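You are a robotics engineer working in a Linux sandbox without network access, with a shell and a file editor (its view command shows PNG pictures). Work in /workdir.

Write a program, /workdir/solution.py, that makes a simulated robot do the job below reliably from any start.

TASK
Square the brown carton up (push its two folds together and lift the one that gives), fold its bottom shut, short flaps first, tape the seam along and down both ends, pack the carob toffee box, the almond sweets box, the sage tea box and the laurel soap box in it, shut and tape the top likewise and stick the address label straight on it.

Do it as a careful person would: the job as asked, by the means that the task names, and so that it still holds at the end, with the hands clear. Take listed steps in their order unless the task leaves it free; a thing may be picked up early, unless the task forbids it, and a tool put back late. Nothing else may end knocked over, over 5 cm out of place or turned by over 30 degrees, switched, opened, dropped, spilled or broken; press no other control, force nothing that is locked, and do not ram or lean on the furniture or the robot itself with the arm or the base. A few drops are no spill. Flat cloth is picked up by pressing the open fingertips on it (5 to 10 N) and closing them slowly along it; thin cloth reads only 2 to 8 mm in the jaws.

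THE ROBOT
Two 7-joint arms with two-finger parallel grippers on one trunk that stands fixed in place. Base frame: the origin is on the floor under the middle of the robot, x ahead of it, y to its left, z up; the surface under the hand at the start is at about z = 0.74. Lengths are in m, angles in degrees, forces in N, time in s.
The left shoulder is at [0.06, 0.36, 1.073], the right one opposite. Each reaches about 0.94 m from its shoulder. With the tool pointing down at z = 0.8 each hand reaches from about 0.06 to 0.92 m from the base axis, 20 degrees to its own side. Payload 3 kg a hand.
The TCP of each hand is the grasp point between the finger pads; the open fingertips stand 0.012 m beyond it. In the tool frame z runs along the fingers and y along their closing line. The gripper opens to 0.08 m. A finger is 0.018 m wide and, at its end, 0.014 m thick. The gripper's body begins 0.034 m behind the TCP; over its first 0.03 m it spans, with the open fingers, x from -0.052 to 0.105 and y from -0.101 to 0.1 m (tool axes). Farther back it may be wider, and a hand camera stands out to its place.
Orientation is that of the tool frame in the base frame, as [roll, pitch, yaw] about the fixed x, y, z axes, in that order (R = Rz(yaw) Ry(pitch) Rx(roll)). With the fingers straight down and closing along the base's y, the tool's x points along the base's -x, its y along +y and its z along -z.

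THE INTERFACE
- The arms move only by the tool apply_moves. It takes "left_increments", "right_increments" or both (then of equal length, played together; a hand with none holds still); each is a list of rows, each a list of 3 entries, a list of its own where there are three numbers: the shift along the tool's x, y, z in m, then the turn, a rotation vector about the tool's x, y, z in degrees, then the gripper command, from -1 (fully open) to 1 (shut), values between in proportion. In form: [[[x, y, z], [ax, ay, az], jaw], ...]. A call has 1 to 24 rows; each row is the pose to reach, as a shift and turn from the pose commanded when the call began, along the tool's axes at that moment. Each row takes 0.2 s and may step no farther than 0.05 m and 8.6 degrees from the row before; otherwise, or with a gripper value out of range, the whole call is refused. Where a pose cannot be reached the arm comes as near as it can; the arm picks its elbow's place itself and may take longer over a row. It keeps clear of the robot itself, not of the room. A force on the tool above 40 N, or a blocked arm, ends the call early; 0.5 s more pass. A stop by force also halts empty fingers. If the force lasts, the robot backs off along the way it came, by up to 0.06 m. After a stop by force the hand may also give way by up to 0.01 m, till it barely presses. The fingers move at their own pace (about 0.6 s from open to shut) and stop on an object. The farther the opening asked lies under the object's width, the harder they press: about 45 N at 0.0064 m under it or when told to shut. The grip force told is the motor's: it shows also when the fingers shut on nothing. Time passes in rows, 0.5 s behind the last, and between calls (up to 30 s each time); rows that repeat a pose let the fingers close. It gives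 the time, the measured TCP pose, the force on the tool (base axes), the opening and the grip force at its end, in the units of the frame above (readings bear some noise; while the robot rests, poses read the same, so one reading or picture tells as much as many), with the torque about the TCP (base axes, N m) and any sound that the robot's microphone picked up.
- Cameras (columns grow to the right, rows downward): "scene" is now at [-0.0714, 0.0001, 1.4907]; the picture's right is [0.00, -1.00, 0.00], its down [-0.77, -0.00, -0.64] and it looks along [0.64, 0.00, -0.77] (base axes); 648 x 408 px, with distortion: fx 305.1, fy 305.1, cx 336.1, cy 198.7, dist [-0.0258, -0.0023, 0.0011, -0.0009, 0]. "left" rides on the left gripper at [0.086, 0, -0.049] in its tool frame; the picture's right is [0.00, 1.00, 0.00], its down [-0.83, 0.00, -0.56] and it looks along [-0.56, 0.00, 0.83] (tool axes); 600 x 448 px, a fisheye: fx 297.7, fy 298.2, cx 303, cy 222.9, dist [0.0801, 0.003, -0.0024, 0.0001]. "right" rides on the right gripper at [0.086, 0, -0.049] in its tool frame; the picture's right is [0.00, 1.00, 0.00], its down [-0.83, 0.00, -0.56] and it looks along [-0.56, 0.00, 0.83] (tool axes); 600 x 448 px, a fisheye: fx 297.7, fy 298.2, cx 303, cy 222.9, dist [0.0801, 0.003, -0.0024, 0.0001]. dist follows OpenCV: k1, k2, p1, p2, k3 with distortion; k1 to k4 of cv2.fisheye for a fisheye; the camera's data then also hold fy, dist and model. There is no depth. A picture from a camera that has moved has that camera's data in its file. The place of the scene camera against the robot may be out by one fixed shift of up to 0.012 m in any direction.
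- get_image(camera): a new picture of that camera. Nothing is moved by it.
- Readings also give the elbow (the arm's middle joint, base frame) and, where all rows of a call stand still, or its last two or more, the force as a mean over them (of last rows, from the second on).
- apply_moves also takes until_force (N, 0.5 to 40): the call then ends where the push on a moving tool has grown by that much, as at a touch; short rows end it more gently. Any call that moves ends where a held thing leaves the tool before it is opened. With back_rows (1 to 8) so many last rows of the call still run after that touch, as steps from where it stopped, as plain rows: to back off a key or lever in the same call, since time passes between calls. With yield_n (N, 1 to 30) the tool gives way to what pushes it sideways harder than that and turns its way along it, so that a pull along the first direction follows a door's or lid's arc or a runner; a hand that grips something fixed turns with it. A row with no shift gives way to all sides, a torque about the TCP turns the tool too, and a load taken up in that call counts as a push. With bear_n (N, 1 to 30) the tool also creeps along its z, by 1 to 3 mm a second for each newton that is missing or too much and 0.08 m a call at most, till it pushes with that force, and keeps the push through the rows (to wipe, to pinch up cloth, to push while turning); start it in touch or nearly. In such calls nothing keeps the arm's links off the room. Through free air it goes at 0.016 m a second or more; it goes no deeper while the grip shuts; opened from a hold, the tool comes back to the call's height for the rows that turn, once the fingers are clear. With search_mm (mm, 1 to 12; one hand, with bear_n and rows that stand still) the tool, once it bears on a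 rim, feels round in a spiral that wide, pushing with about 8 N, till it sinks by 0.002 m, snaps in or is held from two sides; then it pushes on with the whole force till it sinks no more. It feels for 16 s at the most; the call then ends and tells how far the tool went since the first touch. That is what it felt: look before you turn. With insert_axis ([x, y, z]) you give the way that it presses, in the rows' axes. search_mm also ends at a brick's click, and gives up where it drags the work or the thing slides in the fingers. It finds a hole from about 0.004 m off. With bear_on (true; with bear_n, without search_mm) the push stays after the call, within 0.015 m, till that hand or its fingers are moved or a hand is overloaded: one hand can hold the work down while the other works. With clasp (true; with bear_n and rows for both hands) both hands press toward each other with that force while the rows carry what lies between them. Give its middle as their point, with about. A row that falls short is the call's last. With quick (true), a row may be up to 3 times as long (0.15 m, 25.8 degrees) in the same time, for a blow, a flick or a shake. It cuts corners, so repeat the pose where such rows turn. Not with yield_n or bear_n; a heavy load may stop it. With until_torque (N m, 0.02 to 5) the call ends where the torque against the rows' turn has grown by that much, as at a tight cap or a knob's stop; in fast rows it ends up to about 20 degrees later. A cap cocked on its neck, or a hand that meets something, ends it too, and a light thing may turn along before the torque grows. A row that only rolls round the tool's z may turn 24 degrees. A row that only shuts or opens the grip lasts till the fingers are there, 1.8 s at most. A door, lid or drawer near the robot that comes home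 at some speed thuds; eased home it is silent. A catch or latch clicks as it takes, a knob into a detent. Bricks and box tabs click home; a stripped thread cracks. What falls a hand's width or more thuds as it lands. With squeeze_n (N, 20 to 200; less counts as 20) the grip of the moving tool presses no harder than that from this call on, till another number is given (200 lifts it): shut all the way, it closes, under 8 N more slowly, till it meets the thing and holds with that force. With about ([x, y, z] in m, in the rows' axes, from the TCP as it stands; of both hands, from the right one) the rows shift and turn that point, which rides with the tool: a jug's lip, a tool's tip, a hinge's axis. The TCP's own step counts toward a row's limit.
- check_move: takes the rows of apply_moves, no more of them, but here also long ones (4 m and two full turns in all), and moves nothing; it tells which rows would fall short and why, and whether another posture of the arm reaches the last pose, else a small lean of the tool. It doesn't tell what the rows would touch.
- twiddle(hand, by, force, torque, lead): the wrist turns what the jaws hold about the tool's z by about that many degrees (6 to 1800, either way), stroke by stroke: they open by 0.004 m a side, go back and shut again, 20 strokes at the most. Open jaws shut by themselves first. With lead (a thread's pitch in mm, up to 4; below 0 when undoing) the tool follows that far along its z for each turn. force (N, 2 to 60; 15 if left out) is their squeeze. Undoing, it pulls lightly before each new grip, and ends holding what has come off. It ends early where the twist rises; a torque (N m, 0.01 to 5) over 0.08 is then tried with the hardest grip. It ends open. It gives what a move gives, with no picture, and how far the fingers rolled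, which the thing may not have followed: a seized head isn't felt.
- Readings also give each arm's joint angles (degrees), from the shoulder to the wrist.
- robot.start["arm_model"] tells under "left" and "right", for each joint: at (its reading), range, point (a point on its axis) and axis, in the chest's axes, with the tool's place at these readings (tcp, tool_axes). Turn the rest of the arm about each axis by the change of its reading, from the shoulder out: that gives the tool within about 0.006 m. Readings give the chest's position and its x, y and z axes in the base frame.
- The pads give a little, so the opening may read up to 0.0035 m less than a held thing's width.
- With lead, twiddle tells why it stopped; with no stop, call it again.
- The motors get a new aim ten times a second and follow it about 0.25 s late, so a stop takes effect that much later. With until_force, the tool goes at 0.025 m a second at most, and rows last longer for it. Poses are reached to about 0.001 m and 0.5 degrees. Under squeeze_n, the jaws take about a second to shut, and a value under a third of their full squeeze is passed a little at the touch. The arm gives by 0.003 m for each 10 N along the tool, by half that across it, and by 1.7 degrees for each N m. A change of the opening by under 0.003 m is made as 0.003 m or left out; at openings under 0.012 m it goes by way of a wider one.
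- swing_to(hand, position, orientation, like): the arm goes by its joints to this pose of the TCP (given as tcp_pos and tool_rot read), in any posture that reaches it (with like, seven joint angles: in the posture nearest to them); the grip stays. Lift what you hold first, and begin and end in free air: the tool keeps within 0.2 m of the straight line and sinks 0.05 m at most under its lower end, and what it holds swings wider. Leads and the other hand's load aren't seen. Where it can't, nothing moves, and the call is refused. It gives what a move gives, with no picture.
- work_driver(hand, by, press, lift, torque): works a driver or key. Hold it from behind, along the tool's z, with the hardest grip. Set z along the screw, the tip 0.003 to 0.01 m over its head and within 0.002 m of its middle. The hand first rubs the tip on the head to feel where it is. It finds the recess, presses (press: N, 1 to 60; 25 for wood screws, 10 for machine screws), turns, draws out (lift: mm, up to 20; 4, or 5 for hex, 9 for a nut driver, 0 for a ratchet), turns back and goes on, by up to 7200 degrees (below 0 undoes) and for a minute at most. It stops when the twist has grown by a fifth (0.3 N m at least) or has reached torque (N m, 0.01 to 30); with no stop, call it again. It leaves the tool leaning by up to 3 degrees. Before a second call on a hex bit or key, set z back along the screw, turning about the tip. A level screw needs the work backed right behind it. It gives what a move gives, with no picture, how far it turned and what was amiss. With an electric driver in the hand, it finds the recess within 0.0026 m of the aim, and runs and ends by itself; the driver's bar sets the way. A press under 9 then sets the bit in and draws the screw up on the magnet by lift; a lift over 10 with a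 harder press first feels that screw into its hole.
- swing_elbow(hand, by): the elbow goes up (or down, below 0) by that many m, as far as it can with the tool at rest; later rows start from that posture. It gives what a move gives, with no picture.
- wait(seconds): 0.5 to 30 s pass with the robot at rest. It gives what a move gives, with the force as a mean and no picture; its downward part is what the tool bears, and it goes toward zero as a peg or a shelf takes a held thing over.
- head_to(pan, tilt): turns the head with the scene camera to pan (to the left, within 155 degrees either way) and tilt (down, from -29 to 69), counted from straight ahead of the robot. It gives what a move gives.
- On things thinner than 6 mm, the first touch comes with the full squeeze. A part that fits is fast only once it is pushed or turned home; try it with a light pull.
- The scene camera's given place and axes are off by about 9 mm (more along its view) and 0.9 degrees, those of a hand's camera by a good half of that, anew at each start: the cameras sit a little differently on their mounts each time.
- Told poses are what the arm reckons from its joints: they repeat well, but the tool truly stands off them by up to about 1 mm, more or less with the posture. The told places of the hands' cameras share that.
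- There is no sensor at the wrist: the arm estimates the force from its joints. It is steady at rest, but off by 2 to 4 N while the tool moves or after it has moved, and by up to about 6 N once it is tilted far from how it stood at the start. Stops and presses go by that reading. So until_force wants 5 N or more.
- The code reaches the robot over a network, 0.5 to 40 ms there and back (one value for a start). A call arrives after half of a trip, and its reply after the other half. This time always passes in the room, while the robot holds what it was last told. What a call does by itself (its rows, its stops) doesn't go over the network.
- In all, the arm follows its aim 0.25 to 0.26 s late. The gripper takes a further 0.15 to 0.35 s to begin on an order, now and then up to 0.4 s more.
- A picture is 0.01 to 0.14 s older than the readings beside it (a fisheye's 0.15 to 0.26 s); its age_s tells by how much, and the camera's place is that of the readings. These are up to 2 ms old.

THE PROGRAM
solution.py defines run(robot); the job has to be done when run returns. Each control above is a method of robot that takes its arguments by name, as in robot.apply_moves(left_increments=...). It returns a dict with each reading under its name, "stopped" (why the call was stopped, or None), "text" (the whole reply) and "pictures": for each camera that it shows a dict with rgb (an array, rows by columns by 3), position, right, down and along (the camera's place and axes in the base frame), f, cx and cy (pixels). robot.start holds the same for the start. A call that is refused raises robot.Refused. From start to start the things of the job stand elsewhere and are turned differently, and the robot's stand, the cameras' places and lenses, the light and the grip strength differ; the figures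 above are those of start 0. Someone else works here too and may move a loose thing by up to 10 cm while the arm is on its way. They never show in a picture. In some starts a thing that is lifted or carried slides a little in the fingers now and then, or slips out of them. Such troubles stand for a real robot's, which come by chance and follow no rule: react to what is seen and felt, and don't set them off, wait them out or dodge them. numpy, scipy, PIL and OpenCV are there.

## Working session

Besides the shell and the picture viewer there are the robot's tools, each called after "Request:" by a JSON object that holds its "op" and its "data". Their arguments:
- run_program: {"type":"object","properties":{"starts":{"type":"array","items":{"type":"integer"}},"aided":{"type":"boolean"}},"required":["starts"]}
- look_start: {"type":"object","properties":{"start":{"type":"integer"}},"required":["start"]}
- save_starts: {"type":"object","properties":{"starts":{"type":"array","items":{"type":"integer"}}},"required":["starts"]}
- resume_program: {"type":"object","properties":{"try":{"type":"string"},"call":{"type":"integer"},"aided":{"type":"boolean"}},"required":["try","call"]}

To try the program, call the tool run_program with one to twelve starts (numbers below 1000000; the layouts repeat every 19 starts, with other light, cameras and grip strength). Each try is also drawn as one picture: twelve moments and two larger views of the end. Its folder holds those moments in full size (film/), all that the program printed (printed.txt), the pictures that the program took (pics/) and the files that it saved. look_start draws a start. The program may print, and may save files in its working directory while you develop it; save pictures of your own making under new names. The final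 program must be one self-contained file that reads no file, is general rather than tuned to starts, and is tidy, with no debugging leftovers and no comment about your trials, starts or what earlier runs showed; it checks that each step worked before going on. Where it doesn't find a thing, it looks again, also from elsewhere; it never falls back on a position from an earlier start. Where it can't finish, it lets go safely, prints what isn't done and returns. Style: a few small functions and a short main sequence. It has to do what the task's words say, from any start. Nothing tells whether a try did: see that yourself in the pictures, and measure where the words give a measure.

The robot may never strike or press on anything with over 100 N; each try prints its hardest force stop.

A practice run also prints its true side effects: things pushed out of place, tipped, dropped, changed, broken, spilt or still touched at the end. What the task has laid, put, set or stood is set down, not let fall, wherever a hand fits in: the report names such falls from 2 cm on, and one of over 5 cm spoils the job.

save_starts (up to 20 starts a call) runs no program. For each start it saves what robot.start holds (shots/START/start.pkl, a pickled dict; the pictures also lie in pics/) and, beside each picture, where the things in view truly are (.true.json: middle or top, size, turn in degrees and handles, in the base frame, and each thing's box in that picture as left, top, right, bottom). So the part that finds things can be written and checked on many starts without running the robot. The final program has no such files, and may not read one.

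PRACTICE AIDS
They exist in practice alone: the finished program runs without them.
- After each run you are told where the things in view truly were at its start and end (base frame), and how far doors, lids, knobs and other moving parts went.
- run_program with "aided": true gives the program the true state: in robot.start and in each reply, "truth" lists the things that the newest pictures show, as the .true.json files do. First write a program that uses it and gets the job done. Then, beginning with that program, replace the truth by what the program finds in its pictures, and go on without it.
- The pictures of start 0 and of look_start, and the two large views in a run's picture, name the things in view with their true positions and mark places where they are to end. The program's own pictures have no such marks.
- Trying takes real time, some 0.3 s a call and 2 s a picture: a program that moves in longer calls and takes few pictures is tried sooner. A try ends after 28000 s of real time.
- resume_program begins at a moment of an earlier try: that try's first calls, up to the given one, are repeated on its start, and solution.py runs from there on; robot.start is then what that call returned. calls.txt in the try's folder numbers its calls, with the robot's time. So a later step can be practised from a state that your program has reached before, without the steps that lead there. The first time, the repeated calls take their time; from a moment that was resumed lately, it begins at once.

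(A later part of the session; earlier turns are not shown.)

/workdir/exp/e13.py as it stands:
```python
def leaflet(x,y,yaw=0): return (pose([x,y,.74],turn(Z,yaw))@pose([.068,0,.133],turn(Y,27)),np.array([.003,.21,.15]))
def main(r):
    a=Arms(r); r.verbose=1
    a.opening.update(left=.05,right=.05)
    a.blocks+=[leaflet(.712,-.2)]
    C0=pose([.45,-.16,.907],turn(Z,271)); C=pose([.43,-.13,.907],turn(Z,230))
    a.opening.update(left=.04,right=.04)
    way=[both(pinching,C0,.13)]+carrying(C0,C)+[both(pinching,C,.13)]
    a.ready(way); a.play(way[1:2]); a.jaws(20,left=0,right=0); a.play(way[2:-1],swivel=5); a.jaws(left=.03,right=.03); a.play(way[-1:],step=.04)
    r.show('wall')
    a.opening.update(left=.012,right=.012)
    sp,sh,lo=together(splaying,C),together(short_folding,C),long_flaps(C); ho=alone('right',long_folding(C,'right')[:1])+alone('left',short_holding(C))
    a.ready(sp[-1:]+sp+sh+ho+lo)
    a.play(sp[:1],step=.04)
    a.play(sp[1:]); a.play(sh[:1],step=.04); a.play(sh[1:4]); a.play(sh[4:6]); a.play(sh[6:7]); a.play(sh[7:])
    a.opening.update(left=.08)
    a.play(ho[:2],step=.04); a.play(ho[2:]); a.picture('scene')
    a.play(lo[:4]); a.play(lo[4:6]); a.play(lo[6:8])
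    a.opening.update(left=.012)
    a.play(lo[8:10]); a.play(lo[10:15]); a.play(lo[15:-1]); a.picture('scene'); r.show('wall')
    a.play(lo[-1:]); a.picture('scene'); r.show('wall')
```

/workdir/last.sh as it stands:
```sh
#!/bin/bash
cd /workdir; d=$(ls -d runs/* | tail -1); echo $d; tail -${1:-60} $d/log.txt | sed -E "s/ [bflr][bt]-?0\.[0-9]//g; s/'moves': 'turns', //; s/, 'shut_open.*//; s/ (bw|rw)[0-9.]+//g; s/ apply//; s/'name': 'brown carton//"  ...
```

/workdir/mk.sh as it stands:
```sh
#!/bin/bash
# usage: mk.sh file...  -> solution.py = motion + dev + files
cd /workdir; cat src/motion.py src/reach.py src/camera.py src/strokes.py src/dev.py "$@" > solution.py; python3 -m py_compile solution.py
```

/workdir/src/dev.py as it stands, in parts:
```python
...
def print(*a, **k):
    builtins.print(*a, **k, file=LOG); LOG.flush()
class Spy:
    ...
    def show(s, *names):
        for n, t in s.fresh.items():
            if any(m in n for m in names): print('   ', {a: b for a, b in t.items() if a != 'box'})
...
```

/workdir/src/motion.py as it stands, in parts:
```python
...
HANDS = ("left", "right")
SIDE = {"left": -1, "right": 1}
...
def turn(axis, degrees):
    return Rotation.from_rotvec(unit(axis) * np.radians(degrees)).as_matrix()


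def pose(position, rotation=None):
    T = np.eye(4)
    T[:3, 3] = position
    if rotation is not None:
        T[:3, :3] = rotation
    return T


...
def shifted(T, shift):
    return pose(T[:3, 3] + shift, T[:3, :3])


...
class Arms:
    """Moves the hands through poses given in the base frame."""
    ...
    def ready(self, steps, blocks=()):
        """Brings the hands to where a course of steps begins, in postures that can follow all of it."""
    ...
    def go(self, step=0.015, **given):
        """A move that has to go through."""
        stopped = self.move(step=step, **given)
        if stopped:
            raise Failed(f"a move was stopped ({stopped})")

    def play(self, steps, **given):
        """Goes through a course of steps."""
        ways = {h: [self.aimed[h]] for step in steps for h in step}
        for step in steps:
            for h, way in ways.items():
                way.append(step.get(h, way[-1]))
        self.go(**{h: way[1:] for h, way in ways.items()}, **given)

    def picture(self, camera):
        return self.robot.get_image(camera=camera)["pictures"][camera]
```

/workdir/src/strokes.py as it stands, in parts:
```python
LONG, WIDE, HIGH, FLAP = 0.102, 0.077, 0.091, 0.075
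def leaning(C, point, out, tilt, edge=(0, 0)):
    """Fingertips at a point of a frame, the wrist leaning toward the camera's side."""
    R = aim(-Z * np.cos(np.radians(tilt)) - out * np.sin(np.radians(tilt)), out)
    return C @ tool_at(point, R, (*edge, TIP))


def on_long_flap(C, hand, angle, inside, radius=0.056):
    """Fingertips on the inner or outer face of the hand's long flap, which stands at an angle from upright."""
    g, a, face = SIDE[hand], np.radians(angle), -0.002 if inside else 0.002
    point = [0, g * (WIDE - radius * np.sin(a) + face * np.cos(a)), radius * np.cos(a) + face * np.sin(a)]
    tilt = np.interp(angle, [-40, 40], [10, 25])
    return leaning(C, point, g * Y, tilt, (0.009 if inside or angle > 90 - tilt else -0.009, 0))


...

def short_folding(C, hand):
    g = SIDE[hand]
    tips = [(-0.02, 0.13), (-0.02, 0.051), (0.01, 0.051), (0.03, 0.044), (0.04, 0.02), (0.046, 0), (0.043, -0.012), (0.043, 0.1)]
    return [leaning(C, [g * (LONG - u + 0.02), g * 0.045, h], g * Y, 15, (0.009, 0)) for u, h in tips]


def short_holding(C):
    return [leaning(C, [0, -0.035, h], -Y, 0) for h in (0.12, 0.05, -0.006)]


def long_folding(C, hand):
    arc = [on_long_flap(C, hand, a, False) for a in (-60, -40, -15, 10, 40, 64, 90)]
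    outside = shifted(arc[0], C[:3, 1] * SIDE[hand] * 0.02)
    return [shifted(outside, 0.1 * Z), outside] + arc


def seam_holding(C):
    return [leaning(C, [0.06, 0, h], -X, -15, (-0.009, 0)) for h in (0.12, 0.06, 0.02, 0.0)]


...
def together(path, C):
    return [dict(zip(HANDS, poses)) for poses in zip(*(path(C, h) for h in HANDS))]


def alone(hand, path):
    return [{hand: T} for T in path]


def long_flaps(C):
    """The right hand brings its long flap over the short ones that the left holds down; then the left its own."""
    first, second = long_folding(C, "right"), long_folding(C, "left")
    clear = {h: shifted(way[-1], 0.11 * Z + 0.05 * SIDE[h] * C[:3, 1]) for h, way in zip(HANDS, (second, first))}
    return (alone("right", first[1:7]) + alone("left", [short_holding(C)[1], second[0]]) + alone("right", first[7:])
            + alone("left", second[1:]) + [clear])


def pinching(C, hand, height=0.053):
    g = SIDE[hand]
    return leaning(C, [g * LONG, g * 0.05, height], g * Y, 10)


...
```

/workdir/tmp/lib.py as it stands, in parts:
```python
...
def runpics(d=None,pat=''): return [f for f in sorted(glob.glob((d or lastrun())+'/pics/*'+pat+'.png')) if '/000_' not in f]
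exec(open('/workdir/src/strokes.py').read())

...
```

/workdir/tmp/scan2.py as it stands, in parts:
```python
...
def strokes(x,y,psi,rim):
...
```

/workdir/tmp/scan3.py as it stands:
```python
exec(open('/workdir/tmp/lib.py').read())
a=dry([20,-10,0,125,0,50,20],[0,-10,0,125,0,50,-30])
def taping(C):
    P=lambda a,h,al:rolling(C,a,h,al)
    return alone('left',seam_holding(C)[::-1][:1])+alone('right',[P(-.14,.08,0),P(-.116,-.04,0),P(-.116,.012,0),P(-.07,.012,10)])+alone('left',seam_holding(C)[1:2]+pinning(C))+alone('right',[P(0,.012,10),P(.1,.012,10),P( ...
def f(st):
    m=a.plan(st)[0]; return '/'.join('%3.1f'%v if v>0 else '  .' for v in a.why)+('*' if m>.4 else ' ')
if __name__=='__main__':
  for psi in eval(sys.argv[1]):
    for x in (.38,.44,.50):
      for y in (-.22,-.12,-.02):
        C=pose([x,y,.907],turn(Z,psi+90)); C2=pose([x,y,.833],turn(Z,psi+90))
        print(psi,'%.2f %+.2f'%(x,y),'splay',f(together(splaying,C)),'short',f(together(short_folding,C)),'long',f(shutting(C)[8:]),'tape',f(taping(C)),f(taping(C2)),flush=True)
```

Request:
{"op": "resume_program", "data": {"try": "023_start4", "call": 70, "aided": true}}

```text
start 4: the program ran to its end; ended at 186 s after 16 calls; force stops 1, the hardest at 43 N; side effects: pp carton left bottom is still touched; pp carton back bottom is still touched; pp carton right bottom is still touched; pp carton front bottom is still touched; picture: runs/030_start4/film.png
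truly, at the start (base frame, m): brown carton middle [0.405, -0.125, 0.742], turned -90.0 degrees; carob toffee box middle [0.296, 0.278, 0.756], turned 166.0 degrees; brown carton inside top [0.365, -0.125, 0.818], turned -90.0 degrees; almond sweets box middle [0.301, 0.123, 0.758], turned -172.0 degrees; sage tea box middle [0.426, 0.055, 0.76], turned -107.0 degrees; laurel soap box middle [0.419, 0.171, 0.755], turned 22.0 degrees; address label middle [0.535, 0.13, 0.815], turned -90.0 degrees; brown carton back top flap middle [0.489, -0.275, 0.751], turned to 0.0 degrees (shut 90.0, open 0.0); brown carton front top flap middle [0.489, -0.125, 0.742], turned to 0.0 degrees (shut 90.0, open 0.0); brown carton back wall middle [0.405, -0.275, 0.751], turned to 178.0 degrees (shut 90.0, open 0.0); brown carton left top flap middle [0.485, -0.1, 0.748], turned to 0.0 degrees (shut 90.0, open 0.0); brown carton left wall middle [0.405, -0.1, 0.748], turned to 2.0 degrees (shut 90.0, open 0.0); leaflet middle [0.809, -0.2, 0.873], turned -90.0 degrees; brown carton back bottom flap middle [0.321, -0.275, 0.751], turned to 0.0 degrees (shut 90.0, open 0.0); label feeder middle [0.561, 0.13, 0.777], turned -90.0 degrees; brown carton front bottom flap middle [0.321, -0.125, 0.742], turned to 0.0 degrees (shut 90.0, open 0.0)
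truly, at the end (base frame, m): brown carton middle [0.365, -0.093, 0.861], turned -127.0 degrees; carob toffee box middle [0.296, 0.278, 0.756], turned 166.0 degrees; brown carton inside top [0.427, -0.139, 0.901], turned -127.0 degrees; almond sweets box middle [0.42, 0.371, 0.758], turned -180.0 degrees; sage tea box middle [0.52, 0.331, 0.76], turned 0.0 degrees; laurel soap box middle [0.62, 0.33, 0.755], turned 0.0 degrees; address label middle [0.535, 0.131, 0.815], turned -90.0 degrees; brown carton right bottom flap middle [0.389, -0.18, 0.911], turned to 78.7 degrees (shut 90.0, open 0.0); brown carton left bottom flap middle [0.474, -0.082, 0.911], turned to 78.7 degrees (shut 90.0, open 0.0); brown carton left wall middle [0.493, -0.05, 0.861], turned to 96.9 degrees (shut 90.0, open 0.0); brown carton right wall middle [0.371, -0.213, 0.861], turned to 96.9 degrees (shut 90.0, open 0.0); brown carton back bottom flap middle [0.52, -0.186, 0.934], turned to -45.2 degrees (shut 90.0, open 0.0); brown carton front bottom flap middle [0.343, -0.076, 0.934], turned to -46.0 degrees (shut 90.0, open 0.0); brown carton back wall middle [0.498, -0.17, 0.861], turned to 83.1 degrees (shut 90.0, open 0.0); brown carton right top flap middle [0.371, -0.213, 0.782], turned to 0.0 degrees (shut 90.0, open 0.0); brown carton left top flap middle [0.493, -0.05, 0.782], turned to -0.0 degrees (shut 90.0, open 0.0)
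truly, parts that move: brown carton back top flap turns from 90 (shut) to 0 (open) degrees: 0 at the start, 0 to 1.2 on the way, 1.2 at the end; brown carton front top flap turns from 90 (shut) to 0 (open) degrees: 0 at the start, 0 to 0.6 on the way, 0.3 at the end; brown carton back wall turns from 90 (shut) to 0 (open) degrees: 178 at the start, 82.6 to 178 on the way, 83.1 at the end; brown carton left top flap turns from 90 (shut) to 0 (open) degrees: 0 at the start, 0 to 0 on the way, -0 at the end; brown carton left wall turns from 90 (shut) to 0 (open) degrees: 2 at the start, 2 to 97.4 on the way, 96.9 at the end; brown carton back bottom flap turns from 90 (shut) to 0 (open) degrees: 0 at the start, -45.8 to 0 on the way, -45.2 at the end; brown carton front bottom flap turns from 90 (shut) to 0 (open) degrees: 0 at the start, -46.6 to 0.4 on the way, -46 at the end; brown carton left bottom flap turns from 90 (shut) to 0 (open) degrees: -0 at the start, -0.4 to 79.6 on the way, 78.7 at the end
lay(sh[4:6]); a.play(sh[6:7]); a.play(sh[7:])
                                                                               ~~~~~~^^^^^^^^^
  File "solution.py", line 190, in play
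    self.go(**{h: way[1:] for h, way in ways.items()}, **given)
    ~~~~~~~^^^^^^^^^^^^^^^^^^^^^^^^^^^^^^^^^^^^^^^^^^^^^^^^^^^^
  File "solution.py", line 182, in go
    raise Failed(f"a move was stopped ({stopped})")
<run_path>.Failed: a move was stopped (stopped in row 1 (right hand): the force on the tool passed its limit at 43 N (the readings are from after the stop); the commanded pose is now the measured one)
```

```bash
cd /workdir && W=230 ./last.sh 50
```

```text
runs/030_start4
#1 153s wait L[0.452 0.038 1.069] F[-0.4 -0.1 -0.4] w50 R[0.453 -0.358 1.068] F[-1.7 -3.9 1.8] w50 lw88.9
ready [0.99 1.   1.88] {}
#2 156s L[0.397 -0.059 1.049] F[-1.2 2.7 2.1] w40 R[0.503 -0.261 1.049] F[0.9 -1.5 0.9] w40 lw88.9
#3 158s L[0.397 -0.059 0.972] F[0.1 -1.7 1.6] w40 R[0.504 -0.261 0.973] F[-1.8 -0.2 3.2] w40 lw88.9
#4 161s L[0.396 -0.059 0.972] F[0.9 -2.0 0.8] w3 R[0.504 -0.261 0.972] F[-1.5 -0.3 2.5] w3 lw89.7
#5 165s L[0.456 -0.018 0.972] F[-0.3 0.2 1.4] w3 R[0.405 -0.242 0.973] F[-1.3 -2.8 1.8] w3 lw89.6
#6 166s L[0.457 -0.018 0.972] F[0.3 0.3 0.7] w30 R[0.405 -0.242 0.973] F[-1.3 -2.7 1.6] w30 lw89.6
#7 167s L[0.456 -0.018 1.048] F[0.0 -1.0 -0.2] w30 R[0.405 -0.241 1.049] F[0.9 0.6 0.9] w30 lw89.6
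    { left wall', 'centre': [0.495, -0.052, 0.861], 'axis': [0.0, 0.0, 1.0], 'pivot': [0.551, -0.101, 0.861], 'now': 89.6
    { right wall', 'centre': [0.365, -0.208, 0.861], 'axis': [0.0, 0.0, 1.0], 'pivot': [0.309, -0.158, 0.861], 'now': 89.6
    { back wall', 'centre': [0.489, -0.179, 0.861], 'axis': [0.0, 0.0, 1.0], 'pivot': [0.423, -0.255, 0.861], 'now': 90.4
ready [0.98 1.   1.18] {'left': array([ 73., -12., -16., 139.,  -9.,  44.,  23.]), 'right': array([107., -53., -78., 125., -43.,  78., -90.])}
#8 169s swing L[0.334 -0.049 1.043] F[-0.4 1.0 1.8] w30 lw89.6
#9 172s swing R[0.527 -0.210 1.042] F[-0.9 -1.9 2.2] w30 lw89.6
#10 174s L[0.334 -0.050 1.042] F[-1.7 1.0 1.2] w12 R[0.526 -0.212 1.043] F[-1.6 -1.4 1.4] w12 lw89.6
#11 174s L[0.389 -0.096 1.044] F[-0.8 0.7 1.7] w12 R[0.471 -0.165 1.044] F[-0.6 -1.0 3.1] w12 lw89.6
#12 180s L[0.333 -0.049 1.043] F[-0.7 -0.9 -0.2] w12 R[0.526 -0.212 1.043] F[-0.3 -1.1 1.6] w12 bb-45.8 fb-45.8 lw89.1
#13 181s L[0.491 0.004 1.051] F[-0.9 0.7 0.7] w12 R[0.368 -0.265 1.051] F[0.5 -0.6 2.4] w12 bb-45.8 fb-45.8 lw89.1
#14 184s L[0.460 -0.034 0.967] F[2.0 3.6 7.1] w12 R[0.401 -0.227 0.966] F[-2.9 -5.0 4.0] w12 bb-45.8 fb-45.7 lb25.0 lw97.4 rb26.5
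#15 185s L[0.449 -0.048 0.925] F[-2.6 0.0 11.6] w12 R[0.412 -0.214 0.925] F[-2.4 -3.0 12.6] w12 bb-45.8 fb-46.6 lb79.6 lw96.3 rb79.6
#16 186s L[0.450 -0.048 0.926] F[-1.7 0.7 7.0] w12 R[0.414 -0.214 0.926] F[-0.7 -3.2 6.2] w12 bb-45.2 bt1.2 fb-45.9 lb78.7 lw96.9 rb78.7 stopped in row 1 (right hand): the force on the tool passed its limit at 43 N (the readings a
Traceback (most recent call last):
  File "solution.py", line 499, in run
    main(spy)
    ~~~~^^^^^
  File "solution.py", line 527, in main
    a.play(sp[1:]); a.play(sh[:1],step=.04); a.play(sh[1:4]); a.play(sh[4:6]); a.play(sh[6:7]); a.play(sh[7:])
                                                                               ~~~~~~^^^^^^^^^
  File "solution.py", line 190, in play
    self.go(**{h: way[1:] for h, way in ways.items()}, **given)
    ~~~~~~~^^^^^^^^^^^^^^^^^^^^^^^^^^^^^^^^^^^^^^^^^^^^^^^^^^^^
  File "solution.py", line 182, in go
    raise Failed(f"a move was stopped ({stopped})")
<run_path>.Failed: a move was stopped (stopped in row 1 (right hand): the force on the tool passed its limit at 43 N (the readings are from after the stop); the commanded pose is now the measured one)

END 16
```

```bash
cd /workdir
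python3 - <<'E'
s=open('/workdir/src/strokes.py').read()
a=s.index('def short_folding'); b=s.index('def short_holding')
s=s[:a]+'''def short_folding(C, hand):
    g = SIDE[hand]
    tips = [(-0.02, 0.12, 0), (-0.02, 0.051, 0), (0.01, 0.051, 0), (0.03, 0.044, 0), (0.045, 0.026, 0), (0.055, 0.002, 3),
            (0.055, -0.014, 3), (0.05, 0.1, 3)]
    return [leaning(C, [g * (LONG - u), 0, h], g * X, tilt, (-0.009, 0)) for u, h, tilt in tips]


'''+s[b:]
open('/workdir/src/strokes.py','w').write(s)
E
cat > tmp/t.py <<'E'
exec(open('/workdir/tmp/scan3.py').read().split("if __name__")[0])
for psi in (130,145,160):
    for x in (.42,.48):
      for y in (-.2,-.12,-.02):
        C=pose([x,y,.907],turn(Z,psi+90)); C2=pose([x,y,.833],turn(Z,psi+90))
        ho=alone('right',long_folding(C,'right')[:1])+alone('left',short_holding(C))
        print(psi,'%.2f %+.2f'%(x,y),'short',f(together(short_folding,C)),f(together(short_folding,C2)),'long',f(ho+long_flaps(C)),'tape',f(taping(C)),f(taping(C2)),flush=True)
E
time python3 tmp/t.py
```

```text
130 0.42 -0.20 short 1.0/0.2/0.5  1.0/  ./0.6  long 1.0/1.0/1.1* tape 1.0/1.0/1.8* 1.0/1.0/1.1*
130 0.42 -0.12 short 1.0/0.3/0.2  1.0/0.3/0.3  long 0.9/1.0/0.8* tape 1.0/0.8/1.0* 1.0/0.9/1.5*
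130 0.42 -0.02 short 1.0/0.9/  .  1.0/0.7/0.6* long 0.8/1.0/1.2* tape 0.9/0.5/1.7* 0.9/0.6/2.1*
130 0.48 -0.20 short 1.0/0.5/0.4  1.0/0.3/0.4  long 1.0/1.0/0.6* tape 1.0/1.0/1.4* 1.0/1.0/0.8*
130 0.48 -0.12 short 1.0/0.8/0.6* 1.0/0.6/0.6* long 1.0/1.0/0.2  tape 1.0/1.0/0.8* 1.0/1.0/1.2*
130 0.48 -0.02 short 1.0/1.0/0.6* 1.0/1.0/0.6* long 0.9/1.0/1.2* tape 1.0/1.0/1.3* 1.0/1.0/1.6*
145 0.42 -0.20 short 1.0/0.5/0.6* 1.0/0.2/0.6  long 1.0/1.0/  .  tape 1.0/1.0/0.8* 1.0/1.0/1.2*
145 0.42 -0.12 short 1.0/0.4/0.6  1.0/0.5/0.6* long 1.0/1.0/1.2* tape 1.0/1.0/1.1* 1.0/1.0/0.8*
145 0.42 -0.02 short 1.0/1.0/0.4  1.0/0.7/0.4  long 0.8/1.0/0.9* tape 0.9/1.0/0.8* 0.8/1.0/1.2*
145 0.48 -0.20 short 1.0/0.7/0.6* 1.0/0.5/0.6* long 1.0/1.0/0.2  tape 1.0/1.0/0.2  1.0/1.0/0.4*
145 0.48 -0.12 short 1.0/1.0/0.6* 1.0/0.8/0.6* long 0.9/1.0/1.0* tape 1.0/1.0/0.5* 1.0/1.0/0.3 
145 0.48 -0.02 short 1.0/1.0/0.5* 1.0/1.0/0.6* long 0.8/1.0/0.6* tape 0.9/1.0/  .  0.9/1.0/0.8*
160 0.42 -0.20 short 1.0/0.4/0.6  1.0/0.6/0.6* long 1.0/1.0/  .  tape 1.0/1.0/  .  1.0/1.0/0.3 
160 0.42 -0.12 short 1.0/0.6/0.6* 1.0/0.4/0.6  long 0.9/1.0/0.5* tape 1.0/1.0/0.1  1.0/1.0/0.2 
160 0.42 -0.02 short 1.0/1.0/0.6* 1.0/0.9/0.6* long 0.7/1.0/0.2  tape 1.0/1.0/0.1  0.7/1.0/0.1 
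160 0.48 -0.20 short 1.0/1.0/0.6* 1.0/0.8/0.6* long 1.0/1.0/  .  tape 1.0/1.0/  .  1.0/1.0/  . 
160 0.48 -0.12 short 1.0/1.0/0.6* 1.0/1.0/0.6* long 1.0/1.0/0.3  tape 1.0/1.0/  .  1.0/1.0/  . 
160 0.48 -0.02 short 1.0/1.0/0.6* 1.0/1.0/0.6* long 0.7/1.0/0.3  tape 1.0/  ./  .  1.0/  ./  . 
real	0m25.141s
user	0m21.746s
sys	0m0.433s
```

```bash
cd /workdir && python3 - <<'E'
s=open('/workdir/exp/e13.py').read()
head=s[:s.index('def main')]
open('/workdir/exp/head.py','w').write(head)
open('/workdir/exp/e14.py','w').write('''def main(r):
    a=Arms(r); r.verbose=1
    a.blocks+=[leaflet(.712,-.2)]
    C=pose([.43,-.13,.907],turn(Z,230))
    a.opening.update(left=.012,right=.012)
    sh,lo=together(short_folding,C),long_flaps(C); ho=alone('right',long_folding(C,'right')[:1])+alone('left',short_holding(C))
    a.ready(sh)
    a.play(sh[1:4]); a.play(sh[4:6]); a.play(sh[6:7]); a.picture('scene'); a.play(sh[7:])
    a.opening.update(left=.08)
    a.ready(ho+lo)
    a.play(ho[2:]); a.picture('scene')
    a.play(lo[:4]); a.play(lo[4:6]); a.play(lo[6:8])
    a.opening.update(left=.012)
    a.play(lo[8:10]); a.play(lo[10:15]); a.play(lo[15:-1]); a.picture('scene'); r.show('wall')
    a.play(lo[-1:]); a.picture('scene'); r.show('wall')
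''')
E
sed -i 's#src/dev.py "\$@"#src/dev.py exp/head.py "$@"#' mk.sh; ./mk.sh exp/e14.py
```

```text
(no output)
```

Request:
{"op": "resume_program", "data": {"try": "030_start4", "call": 82, "aided": true}}

```text
start 4: the program ran to its end; ended at 216 s after 20 calls; force stops 0; side effects: none; picture: runs/031_start4/film.png
truly, at the start (base frame, m): brown carton middle [0.405, -0.125, 0.742], turned -90.0 degrees; carob toffee box middle [0.296, 0.278, 0.756], turned 166.0 degrees; brown carton inside top [0.365, -0.125, 0.818], turned -90.0 degrees; almond sweets box middle [0.301, 0.123, 0.758], turned -172.0 degrees; sage tea box middle [0.426, 0.055, 0.76], turned -107.0 degrees; laurel soap box middle [0.419, 0.171, 0.755], turned 22.0 degrees; address label middle [0.535, 0.13, 0.815], turned -90.0 degrees; brown carton back top flap middle [0.489, -0.275, 0.751], turned to 0.0 degrees (shut 90.0, open 0.0); brown carton front top flap middle [0.489, -0.125, 0.742], turned to 0.0 degrees (shut 90.0, open 0.0); brown carton back wall middle [0.405, -0.275, 0.751], turned to 178.0 degrees (shut 90.0, open 0.0); brown carton left top flap middle [0.485, -0.1, 0.748], turned to 0.0 degrees (shut 90.0, open 0.0); brown carton left wall middle [0.405, -0.1, 0.748], turned to 2.0 degrees (shut 90.0, open 0.0); leaflet middle [0.809, -0.2, 0.873], turned -90.0 degrees; brown carton back bottom flap middle [0.321, -0.275, 0.751], turned to 0.0 degrees (shut 90.0, open 0.0); label feeder middle [0.561, 0.13, 0.777], turned -90.0 degrees; brown carton front bottom flap middle [0.321, -0.125, 0.742], turned to 0.0 degrees (shut 90.0, open 0.0)
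truly, at the end (base frame, m): brown carton middle [0.466, -0.145, 0.861], turned -130.0 degrees; carob toffee box middle [0.296, 0.278, 0.756], turned 166.0 degrees; brown carton inside top [0.524, -0.194, 0.901], turned -130.0 degrees; almond sweets box middle [0.42, 0.371, 0.758], turned -180.0 degrees; sage tea box middle [0.52, 0.331, 0.76], turned 0.0 degrees; laurel soap box middle [0.62, 0.33, 0.755], turned 0.0 degrees; address label middle [0.535, 0.131, 0.815], turned -90.0 degrees; brown carton front bottom flap middle [0.445, -0.127, 0.934], turned to -45.7 degrees (shut 90.0, open 0.0); brown carton back bottom flap middle [0.561, -0.233, 0.937], turned to 39.3 degrees (shut 90.0, open 0.0); brown carton right bottom flap middle [0.482, -0.246, 0.904], turned to 88.4 degrees (shut 90.0, open 0.0); brown carton left bottom flap middle [0.563, -0.147, 0.908], turned to 83.1 degrees (shut 90.0, open 0.0); brown carton right wall middle [0.457, -0.275, 0.861], turned to 87.6 degrees (shut 90.0, open 0.0); brown carton left wall middle [0.588, -0.119, 0.861], turned to 87.6 degrees (shut 90.0, open 0.0); brown carton back wall middle [0.579, -0.249, 0.861], turned to 92.4 degrees (shut 90.0, open 0.0); brown carton front top flap middle [0.466, -0.145, 0.778], turned to 0.5 degrees (shut 90.0, open 0.0); brown carton right top flap middle [0.457, -0.275, 0.782], turned to 0.0 degrees (shut 90.0, open 0.0)
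truly, parts that move: brown carton back top flap turns from 90 (shut) to 0 (open) degrees: 0 at the start, -3.5 to 1.8 on the way, 1.8 at the end; brown carton front top flap turns from 90 (shut) to 0 (open) degrees: 0 at the start, -9.1 to 0.9 on the way, 0.5 at the end; brown carton back wall turns from 90 (shut) to 0 (open) degrees: 178 at the start, 90.3 to 178 on the way, 92.4 at the end; brown carton left top flap turns from 90 (shut) to 0 (open) degrees: 0 at the start, 0 to 0 on the way, -0 at the end; brown carton left wall turns from 90 (shut) to 0 (open) degrees: 2 at the start, 2 to 89.7 on the way, 87.6 at the end; brown carton back bottom flap turns from 90 (shut) to 0 (open) degrees: 0 at the start, -45.8 to 85.1 on the way, 39.3 at the end; brown carton front bottom flap turns from 90 (shut) to 0 (open) degrees: 0 at the start, -78.8 to 0.4 on the way, -45.7 at the end; brown carton left bottom flap turns from 90 (shut) to 0 (open) degrees: -0 at the start, -0.4 to 105.2 on the way, 83.1 at the end
```

```bash
cd /workdir && W=200 ./last.sh 50
```

```text
runs/031_start4
#1 181s wait L[0.333 -0.049 1.043] F[-0.5 -1.0 -0.2] w12 R[0.526 -0.211 1.043] F[-0.4 -1.2 1.4] w12 bb-45.8 fb-45.8 lw89.1
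ready [1.   0.5  0.51] {'left': array([ 43.,  10.,  -2., 110.,   0.,  60., -90.])}
#2 184s swing L[0.514 -0.030 1.039] F[-2.4 0.1 0.1] w12 bb-45.8 fb-45.8 lw89.1
#3 187s L[0.514 -0.030 1.039] F[-0.9 0.4 -0.5] w12 R[0.346 -0.232 1.039] F[-0.4 -1.2 2.1] w12 bb-45.8 fb-45.8 lw89.1
#4 190s L[0.483 -0.068 0.965] F[2.6 4.4 3.4] w12 R[0.378 -0.193 0.964] F[-3.4 -5.6 3.1] w12 bb-45.8 fb-45.7 lb32.4 lw89.2 rb32.7
#5 191s L[0.467 -0.086 0.923] F[1.5 2.7 3.9] w12 R[0.394 -0.174 0.922] F[-1.0 -3.3 4.4] w12 bb-45.8 fb-45.7 lb83.8 lw89.3 rb84.9
#6 192s L[0.467 -0.088 0.907] F[0.4 0.9 6.1] w12 R[0.394 -0.173 0.906] F[0.4 -3.1 6.1] w12 bb-45.8 fb-45.7 lb105.2 lw89.3 rb107.4
#7 pic scene bb-45.8 fb-45.7 lb105.2 lw89.3 rb107.4
#8 194s L[0.469 -0.083 1.019] F[-0.8 -0.1 -1.6] w12 R[0.391 -0.178 1.019] F[-1.8 0.2 -1.0] w12 bb-45.7 fb-45.7 lb52.4 lw89.1 rb53.7
ready [0.9  1.   1.08] {}
#9 197s L[0.403 -0.108 1.040] F[-0.1 0.9 0.3] w79 R[0.551 -0.232 1.044] F[-0.9 -1.0 0.3] w12 bb-45.7 fb-45.7 lb52.4 lw89.1 rb53.7
#10 200s L[0.404 -0.108 0.915] F[-1.2 1.6 7.3] w79 bb-45.7 fb-45.7 lb91.7 lw88.5 rb91.9
#11 pic scene bb-45.7 fb-45.7 lb91.7 lw88.5 rb91.9
#12 203s R[0.511 -0.198 0.970] F[0.4 -0.5 0.5] w12 bb-15.6 fb-45.7 lb91.7 lw88.5 rb92.0
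#13 204s R[0.473 -0.167 0.959] F[2.9 -5.4 1.3] w12 bb37.9 fb-45.7 lb92.3 lw88.3 rb92.6
#14 207s L[0.309 -0.029 1.043] F[1.1 -1.1 -0.5] w79 bb33.8 fb-45.6 lb83.1 lw88.6 rb87.1
#15 209s R[0.445 -0.142 0.926] F[0.9 -2.5 9.5] w12 bb85.1 bt-3.5 fb-45.6 lb89.2 lw88.4 rb89.5
#16 212s L[0.367 -0.078 0.971] F[-3.1 1.0 1.8] w12 bb39.5 bt1.8 fb-50.6 ft-2.1 lb83.0 lw87.5 rb88.4
#17 214s L[0.413 -0.117 0.935] F[-16.4 17.9 21.9] w12 bb71.9 fb-78.8 ft-9.1 lb87.7 lw87.4 rb89.2
#18 pic scene bb71.9 fb-78.8 ft-9.1 lb87.7 lw87.4 rb89.2
    { right wall', 'centre': [0.457, -0.275, 0.861], 'axis': [0.0, 0.0, 1.0], 'pivot': [0.403, -0.222, 0.861], 'now': 87.4
    { left wall', 'centre': [0.588, -0.119, 0.861], 'axis': [0.0, 0.0, 1.0], 'pivot': [0.642, -0.171, 0.861], 'now': 87.4
    { back wall', 'centre': [0.579, -0.248, 0.861], 'axis': [0.0, 0.0, 1.0], 'pivot': [0.513, -0.324, 0.861], 'now': 92.6
#19 216s L[0.378 -0.087 1.034] F[0.9 0.4 0.9] w12 R[0.482 -0.174 1.034] F[-0.8 -3.7 2.5] w12 bb39.3 fb-45.7 lb83.1 lw87.6 rb88.4
#20 pic scene bb39.3 fb-45.7 lb83.1 lw87.6 rb88.4
    { right wall', 'centre': [0.457, -0.275, 0.861], 'axis': [0.0, 0.0, 1.0], 'pivot': [0.403, -0.223, 0.861], 'now': 87.6
    { left wall', 'centre': [0.588, -0.119, 0.861], 'axis': [0.0, 0.0, 1.0], 'pivot': [0.642, -0.171, 0.861], 'now': 87.6
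    { back wall', 'centre': [0.579, -0.249, 0.861], 'axis': [0.0, 0.0, 1.0], 'pivot': [0.513, -0.324, 0.861], 'now': 92.4
END 20
```

```bash
cd /workdir
python3 - <<'E'
s=open('/workdir/src/strokes.py').read()
a=s.index('def long_folding'); b=s.index('def seam_holding')
s=s[:a]+'''def long_folding(C, hand):
    g = SIDE[hand]
    edge = [(WIDE + FLAP * np.sin(a), FLAP * np.cos(a) - 0.019) for a in np.radians([75, 60, 45, 30, 15])]
    rise = [leaning(C, [0, g * n, h], g * Y, 10, (-0.009, 0)) for n, h in edge]
    return [shifted(rise[0], 0.11 * Z)] + rise + [on_long_flap(C, hand, a, False, 0.05) for a in (10, 40, 64, 90)]


'''+s[b:]
a=s.index('def long_flaps'); b=s.index('def pinching')
s=s[:a]+'''def long_flaps(C):
    """The right hand brings its long flap over the short ones that the left holds down; then the left its own."""
    first, second = long_folding(C, "right"), long_folding(C, "left")
    clear = {h: shifted(way[-1], 0.11 * Z + 0.05 * SIDE[h] * C[:3, 1]) for h, way in zip(HANDS, (second, first))}
    return (alone("right", first[1:8]) + alone("left", [short_holding(C)[1], second[0]]) + alone("right", first[8:])
            + alone("left", second[1:]) + [clear])


'''+s[b:]
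open('/workdir/src/strokes.py','w').write(s)
open('/workdir/exp/e14.py','w').write('''def main(r):
    a=Arms(r); r.verbose=1
    a.blocks+=[leaflet(.712,-.2)]
    C=pose([.43,-.13,.907],turn(Z,230))
    a.opening.update(left=.08,right=.012)
    lo=long_flaps(C); ho=alone('right',long_folding(C,'right')[:1])+alone('left',short_holding(C))
    a.ready(ho+lo)
    a.play(ho[2:]); r.show('left wall')
    a.play(lo[:5]); a.play(lo[5:7]); r.show('left wall'); a.play(lo[7:9])
    a.opening.update(left=.012)
    a.play(lo[9:11]); r.show('left wall'); a.play(lo[11:14]); a.play(lo[14:17]); r.show('left wall'); a.play(lo[17:-1]); a.picture('scene'); r.show('wall')
    a.play(lo[-1:]); a.picture('scene'); r.show('wall')
''')
E
./mk.sh exp/e14.py
```

```text
(no output)
```

Request:
{"op": "resume_program", "data": {"try": "031_start4", "call": 90, "aided": true}}

```text
start 4: the program ran to its end; ended at 219 s after 13 calls; force stops 0; side effects: none; picture: runs/032_start4/film.png
truly, at the start (base frame, m): brown carton middle [0.405, -0.125, 0.742], turned -90.0 degrees; carob toffee box middle [0.296, 0.278, 0.756], turned 166.0 degrees; brown carton inside top [0.365, -0.125, 0.818], turned -90.0 degrees; almond sweets box middle [0.301, 0.123, 0.758], turned -172.0 degrees; sage tea box middle [0.426, 0.055, 0.76], turned -107.0 degrees; laurel soap box middle [0.419, 0.171, 0.755], turned 22.0 degrees; address label middle [0.535, 0.13, 0.815], turned -90.0 degrees; brown carton back top flap middle [0.489, -0.275, 0.751], turned to 0.0 degrees (shut 90.0, open 0.0); brown carton front top flap middle [0.489, -0.125, 0.742], turned to 0.0 degrees (shut 90.0, open 0.0); brown carton back wall middle [0.405, -0.275, 0.751], turned to 178.0 degrees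 (shut 90.0, open 0.0); brown carton left top flap middle [0.485, -0.1, 0.748], turned to 0.0 degrees (shut 90.0, open 0.0); brown carton left wall middle [0.405, -0.1, 0.748], turned to 2.0 degrees (shut 90.0, open 0.0); leaflet middle [0.809, -0.2, 0.873], turned -90.0 degrees; brown carton back bottom flap middle [0.321, -0.275, 0.751], turned to 0.0 degrees (shut 90.0, open 0.0); label feeder middle [0.561, 0.13, 0.777], turned -90.0 degrees; brown carton front bottom flap middle [0.321, -0.125, 0.742], turned to 0.0 degrees (shut 90.0, open 0.0)
truly, at the end (base frame, m): brown carton middle [0.319, -0.037, 0.861], turned -130.0 degrees; carob toffee box middle [0.296, 0.278, 0.756], turned 166.0 degrees; brown carton inside top [0.378, -0.086, 0.901], turned -130.0 degrees; almond sweets box middle [0.42, 0.371, 0.758], turned -180.0 degrees; sage tea box middle [0.52, 0.331, 0.76], turned 0.0 degrees; laurel soap box middle [0.62, 0.33, 0.755], turned 0.0 degrees; address label middle [0.535, 0.131, 0.815], turned -90.0 degrees; brown carton back bottom flap middle [0.436, -0.135, 0.945], turned to 1.5 degrees (shut 90.0, open 0.0); brown carton right bottom flap middle [0.333, -0.141, 0.926], turned to 53.7 degrees (shut 90.0, open 0.0); brown carton left bottom flap middle [0.424, -0.031, 0.927], turned to 52.3 degrees (shut 90.0, open 0.0); brown carton front bottom flap middle [0.298, -0.02, 0.934], turned to -45.7 degrees (shut 90.0, open 0.0); brown carton back wall middle [0.437, -0.136, 0.861], turned to 90.2 degrees (shut 90.0, open 0.0); brown carton right wall middle [0.313, -0.165, 0.861], turned to 89.8 degrees (shut 90.0, open 0.0); brown carton left wall middle [0.443, -0.008, 0.861], turned to 89.8 degrees (shut 90.0, open 0.0); brown carton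 back top flap middle [0.437, -0.136, 0.778], turned to -0.1 degrees (shut 90.0, open 0.0); brown carton front top flap middle [0.32, -0.038, 0.778], turned to 1.3 degrees (shut 90.0, open 0.0)
truly, parts that move: brown carton back top flap turns from 90 (shut) to 0 (open) degrees: 0 at the start, -1.2 to 0.8 on the way, -0.1 at the end; brown carton front top flap turns from 90 (shut) to 0 (open) degrees: 0 at the start, 0 to 1.3 on the way, 1.3 at the end; brown carton back wall turns from 90 (shut) to 0 (open) degrees: 178 at the start, 90.2 to 178 on the way, 90.2 at the end; brown carton left top flap turns from 90 (shut) to 0 (open) degrees: 0 at the start, 0 to 0 on the way, 0 at the end; brown carton left wall turns from 90 (shut) to 0 (open) degrees: 2 at the start, 2 to 89.8 on the way, 89.8 at the end; brown carton back bottom flap turns from 90 (shut) to 0 (open) degrees: 0 at the start, -45.8 to 38.6 on the way, 1.5 at the end; brown carton front bottom flap turns from 90 (shut) to 0 (open) degrees: 0 at the start, -45.8 to 0 on the way, -45.7 at the end; brown carton right bottom flap turns from 90 (shut) to 0 (open) degrees: -0.1 at the start, -0.1 to 107.4 on the way, 53.7 at the end
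```

```bash
cd /workdir && W=170 ./last.sh 50
```

```text
runs/032_start4
#1 195s wait L[0.469 -0.083 1.018] F[-1.0 -0.2 -1.5] w12 R[0.391 -0.178 1.018] F[-2.0 0.1 -0.9] w12 bb-45.7 fb-45.7 lb52.4 lw89.1 rb53.7
ready [0.89 1.   1.13] {}
#2 198s L[0.404 -0.108 1.039] F[-0.5 0.5 0.1] w79 R[0.553 -0.233 1.027] F[-0.1 -0.2 0.7] w12 bb-45.7 fb-45.7 lb52.4 lw89.1 rb53.7
#3 201s L[0.404 -0.108 0.915] F[-1.6 0.5 8.4] w79 bb-45.7 fb-45.6 lb92.3 lw89.1 rb92.0
    { left wall', 'centre': [0.495, -0.051, 0.861], 'axis': [0.0, 0.0, 1.0], 'pivot': [0.551, -0.101, 0.861], 'now': 89.1
#4 204s R[0.513 -0.199 0.971] F[1.0 -2.9 1.5] w12 bb-16.9 fb-45.6 lb92.3 lw89.1 rb92.0
#5 206s R[0.476 -0.168 0.953] F[1.4 -3.5 4.0] w12 bb38.6 fb-45.6 ft1.2 lb92.9 lw89.0 rb92.6
    { left wall', 'centre': [0.494, -0.05, 0.861], 'axis': [0.0, 0.0, 1.0], 'pivot': [0.55, -0.1, 0.861], 'now': 89.0
#6 209s L[0.308 -0.027 1.029] F[1.6 -1.5 -0.7] w79 bb4.1 fb-45.5 lb52.4 lw89.5 rb56.4
#7 210s R[0.448 -0.145 0.924] F[-0.4 -3.1 4.9] w12 bb4.1 bt-1.2 fb-45.5 lb52.4 lw89.6 rb55.9
    { left wall', 'centre': [0.444, -0.008, 0.861], 'axis': [0.0, 0.0, 1.0], 'pivot': [0.5, -0.058, 0.861], 'now': 89.6
#8 213s L[0.322 -0.039 0.952] F[-0.9 0.1 -0.1] w14 bb4.3 fb-45.8 ft1.3 lb52.3 lw89.8 rb53.7
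#9 215s L[0.367 -0.077 0.966] F[-1.1 0.5 0.6] w12 bb4.3 fb-45.8 lb52.3 lw89.8 rb53.7
    { left wall', 'centre': [0.443, -0.008, 0.861], 'axis': [0.0, 0.0, 1.0], 'pivot': [0.5, -0.058, 0.861], 'now': 89.8
#10 217s L[0.411 -0.114 0.927] F[-7.7 6.9 6.0] w12 bb1.5 fb-45.7 lb52.3 lw89.8 rb53.7
#11 pic scene bb1.5 fb-45.7 lb52.3 lw89.8 rb53.7
    { back wall', 'centre': [0.437, -0.136, 0.861], 'axis': [0.0, 0.0, 1.0], 'pivot': [0.372, -0.211, 0.861], 'now': 90.2
    { right wall', 'centre': [0.313, -0.165, 0.861], 'axis': [0.0, 0.0, 1.0], 'pivot': [0.256, -0.115, 0.861], 'now': 89.8
    { left wall', 'centre': [0.443, -0.008, 0.861], 'axis': [0.0, 0.0, 1.0], 'pivot': [0.5, -0.058, 0.861], 'now': 89.8
#12 219s L[0.373 -0.083 1.034] F[0.9 0.3 0.5] w12 R[0.487 -0.177 1.033] F[0.2 -2.1 1.6] w12 bb1.5 fb-45.7 ft1.3 lb52.3 lw89.8 rb53.7
#13 pic scene bb1.5 fb-45.7 ft1.3 lb52.3 lw89.8 rb53.7
    { back wall', 'centre': [0.437, -0.136, 0.861], 'axis': [0.0, 0.0, 1.0], 'pivot': [0.372, -0.211, 0.861], 'now': 90.2
    { right wall', 'centre': [0.313, -0.165, 0.861], 'axis': [0.0, 0.0, 1.0], 'pivot': [0.256, -0.115, 0.861], 'now': 89.8
    { left wall', 'centre': [0.443, -0.008, 0.861], 'axis': [0.0, 0.0, 1.0], 'pivot': [0.5, -0.058, 0.861], 'now': 89.8
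END 13
```

```bash
cd /workdir
python3 - <<'E'
s=open('/workdir/src/strokes.py').read()
s=s.replace("[on_long_flap(C, hand, a, False, 0.05) for a in (10, 40, 64, 90)]","[on_long_flap(C, hand, a, False, r) for a, r in ((10, 0.052), (40, 0.046), (70, 0.04), (96, 0.04))]")
s=s.replace("first[1:8]","first[1:9]").replace("first[8:]","first[9:]").replace("[0, -0.035, h]","[0, -0.038, h]")
open('/workdir/src/strokes.py','w').write(s)
s=open('/workdir/exp/e14.py').read()
s=s.replace("a.play(lo[5:7]); r.show('left wall'); a.play(lo[7:9])","a.play(lo[5:8]); r.show('left wall'); a.play(lo[8:10])").replace("lo[9:11]","lo[10:11]")
open('/workdir/exp/e14.py','w').write(s)
E
./mk.sh exp/e14.py
```

```text
(no output)
```

Request:
{"op": "resume_program", "data": {"try": "031_start4", "call": 90, "aided": true}}

```text
start 4: the program ran to its end; ended at 207 s after 6 calls; force stops 1, the hardest at 47 N; side effects: pp carton back bottom is still touched; picture: runs/033_start4/film.png
truly, at the start (base frame, m): brown carton middle [0.405, -0.125, 0.742], turned -90.0 degrees; carob toffee box middle [0.296, 0.278, 0.756], turned 166.0 degrees; brown carton inside top [0.365, -0.125, 0.818], turned -90.0 degrees; almond sweets box middle [0.301, 0.123, 0.758], turned -172.0 degrees; sage tea box middle [0.426, 0.055, 0.76], turned -107.0 degrees; laurel soap box middle [0.419, 0.171, 0.755], turned 22.0 degrees; address label middle [0.535, 0.13, 0.815], turned -90.0 degrees; brown carton back top flap middle [0.489, -0.275, 0.751], turned to 0.0 degrees (shut 90.0, open 0.0); brown carton front top flap middle [0.489, -0.125, 0.742], turned to 0.0 degrees (shut 90.0, open 0.0); brown carton back wall middle [0.405, -0.275, 0.751], turned to 178.0 degrees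 (shut 90.0, open 0.0); brown carton left top flap middle [0.485, -0.1, 0.748], turned to 0.0 degrees (shut 90.0, open 0.0); brown carton left wall middle [0.405, -0.1, 0.748], turned to 2.0 degrees (shut 90.0, open 0.0); leaflet middle [0.809, -0.2, 0.873], turned -90.0 degrees; brown carton back bottom flap middle [0.321, -0.275, 0.751], turned to 0.0 degrees (shut 90.0, open 0.0); label feeder middle [0.561, 0.13, 0.777], turned -90.0 degrees; brown carton front bottom flap middle [0.321, -0.125, 0.742], turned to 0.0 degrees (shut 90.0, open 0.0)
truly, at the end (base frame, m): brown carton middle [0.351, -0.06, 0.861], turned -130.0 degrees; carob toffee box middle [0.296, 0.278, 0.756], turned 166.0 degrees; brown carton inside top [0.41, -0.109, 0.901], turned -130.0 degrees; almond sweets box middle [0.42, 0.371, 0.758], turned -180.0 degrees; sage tea box middle [0.52, 0.331, 0.76], turned 0.0 degrees; laurel soap box middle [0.62, 0.33, 0.755], turned 0.0 degrees; address label middle [0.535, 0.131, 0.815], turned -90.0 degrees; brown carton back bottom flap middle [0.452, -0.144, 0.938], turned to 36.3 degrees (shut 90.0, open 0.0); brown carton right bottom flap middle [0.369, -0.159, 0.906], turned to 85.9 degrees (shut 90.0, open 0.0); brown carton left bottom flap middle [0.451, -0.06, 0.907], turned to 85.0 degrees (shut 90.0, open 0.0); brown carton front bottom flap middle [0.33, -0.042, 0.934], turned to -45.6 degrees (shut 90.0, open 0.0); brown carton back wall middle [0.469, -0.159, 0.861], turned to 90.4 degrees (shut 90.0, open 0.0); brown carton right wall middle [0.345, -0.188, 0.861], turned to 89.6 degrees (shut 90.0, open 0.0); brown carton left wall middle [0.475, -0.031, 0.861], turned to 89.6 degrees (shut 90.0, open 0.0); brown carton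 front top flap middle [0.353, -0.061, 0.778], turned to 2.3 degrees (shut 90.0, open 0.0); brown carton back top flap middle [0.469, -0.159, 0.778], turned to -0.5 degrees (shut 90.0, open 0.0)
truly, parts that move: brown carton back top flap turns from 90 (shut) to 0 (open) degrees: 0 at the start, -0.5 to 0.6 on the way, -0.5 at the end; brown carton front top flap turns from 90 (shut) to 0 (open) degrees: 0 at the start, 0 to 4.7 on the way, 2.3 at the end; brown carton back wall turns from 90 (shut) to 0 (open) degrees: 178 at the start, 90.3 to 178 on the way, 90.4 at the end; brown carton left top flap turns from 90 (shut) to 0 (open) degrees: 0 at the start, 0 to 0 on the way, -0 at the end; brown carton left wall turns from 90 (shut) to 0 (open) degrees: 2 at the start, 2 to 89.7 on the way, 89.6 at the end; brown carton back bottom flap turns from 90 (shut) to 0 (open) degrees: 0 at the start, -45.7 to 63.3 on the way, 36.3 at the end; brown carton front bottom flap turns from 90 (shut) to 0 (open) degrees: 0 at the start, -45.7 to 0 on the way, -45.6 at the end; brown carton left bottom flap turns from 90 (shut) to 0 (open) degrees: 52.4 at the start, 52.4 to 92.6 on the way, 85 at the end
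]); r.show('left wall'); a.play(lo[8:10])
                                                          ~~~~~~^^^^^^^^^^
  File "solution.py", line 190, in play
    self.go(**{h: way[1:] for h, way in ways.items()}, **given)
    ~~~~~~~^^^^^^^^^^^^^^^^^^^^^^^^^^^^^^^^^^^^^^^^^^^^^^^^^^^^
  File "solution.py", line 182, in go
    raise Failed(f"a move was stopped ({stopped})")
<run_path>.Failed: a move was stopped (stopped in row 4 (right hand): the force on the tool passed its limit at 47 N (the readings are from after the stop) (hand on the other arm); the commanded pose is now the measured one)
```

```bash
cd /workdir && W=170 ./last.sh 50
```

```text
runs/033_start4
#1 195s wait L[0.469 -0.083 1.018] F[-1.0 -0.2 -1.5] w12 R[0.391 -0.178 1.018] F[-2.0 0.1 -0.9] w12 bb-45.7 fb-45.7 lb52.4 lw89.1 rb53.7
ready [0.84 1.   0.89] {}
#2 198s L[0.401 -0.106 1.040] F[-0.9 0.1 0.5] w79 R[0.553 -0.233 1.027] F[-0.2 -0.4 0.7] w12 bb-45.7 fb-45.7 lb52.4 lw89.1 rb53.7
#3 201s L[0.401 -0.106 0.915] F[-1.2 0.9 7.7] w79 bb-45.7 fb-45.7 lb91.7 lw89.1 rb91.7
    { left wall', 'centre': [0.494, -0.051, 0.861], 'axis': [0.0, 0.0, 1.0], 'pivot': [0.55, -0.1, 0.861], 'now': 89.1
#4 204s R[0.512 -0.199 0.971] F[0.6 -3.7 1.5] w12 bb-16.7 fb-45.7 lb91.9 lw89.1 rb92.0
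#5 206s R[0.459 -0.154 0.938] F[4.1 -6.3 4.8] w12 bb63.3 fb-45.6 ft4.7 lb92.6 lw89.7 rb92.9
    { left wall', 'centre': [0.489, -0.046, 0.861], 'axis': [0.0, 0.0, 1.0], 'pivot': [0.545, -0.096, 0.861], 'now': 89.7
#6 207s L[0.400 -0.102 0.936] F[0.4 -1.0 -1.6] w79 bb36.4 fb-45.6 ft2.3 lb85.0 lw89.6 rb85.9 stopped in row 4 (right hand): the force on the tool passed its limit at 47 N
Traceback (most recent call last):
  File "solution.py", line 501, in run
    main(spy)
    ~~~~^^^^^
  File "solution.py", line 524, in main
    a.play(lo[:5]); a.play(lo[5:8]); r.show('left wall'); a.play(lo[8:10])
                                                          ~~~~~~^^^^^^^^^^
  File "solution.py", line 190, in play
    self.go(**{h: way[1:] for h, way in ways.items()}, **given)
    ~~~~~~~^^^^^^^^^^^^^^^^^^^^^^^^^^^^^^^^^^^^^^^^^^^^^^^^^^^^
  File "solution.py", line 182, in go
    raise Failed(f"a move was stopped ({stopped})")
<run_path>.Failed: a move was stopped (stopped in row 4 (right hand): the force on the tool passed its limit at 47 N (the readings are from after the stop) (hand on the o

END 6
```

```bash
cd /workdir && ls runs/031_start4/pics runs/033_start4/film; python3 - <<'E'
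import cv2,numpy as np,glob
a=cv2.imread('runs/033_start4/film/11_207s.png') ; print(a.shape)
fs=[sorted(glob.glob('runs/033_start4/film/*'))[-1], sorted(glob.glob('runs/031_start4/pics/*scene.png'))[-4],sorted(glob.glob('runs/031_start4/pics/*scene.png'))[-2],sorted(glob.glob('runs/031_start4/pics/*scene.png'))[-1]]
ims=[cv2.resize(cv2.imread(f)[0:220,230:530],None,fx=2.2,fy=2.2,interpolation=cv2.INTER_CUBIC) for f in fs]
cv2.imwrite('tmp/a.jpg',np.vstack([np.hstack(ims[:2]),np.hstack(ims[2:])]))
E
```

```text
runs/031_start4/pics:
121_scene.json
121_scene.png
125_scene.json
125_scene.png
133_scene.json
133_scene.png
135_scene.json
135_scene.png

runs/033_start4/film:
00_192s.png
01_192s.png
02_192s.png
03_204s.png
04_204s.png
05_204s.png
06_204s.png
07_204s.png
08_204s.png
09_207s.png
10_207s.png
11_207s.png
(400, 640, 3)
```

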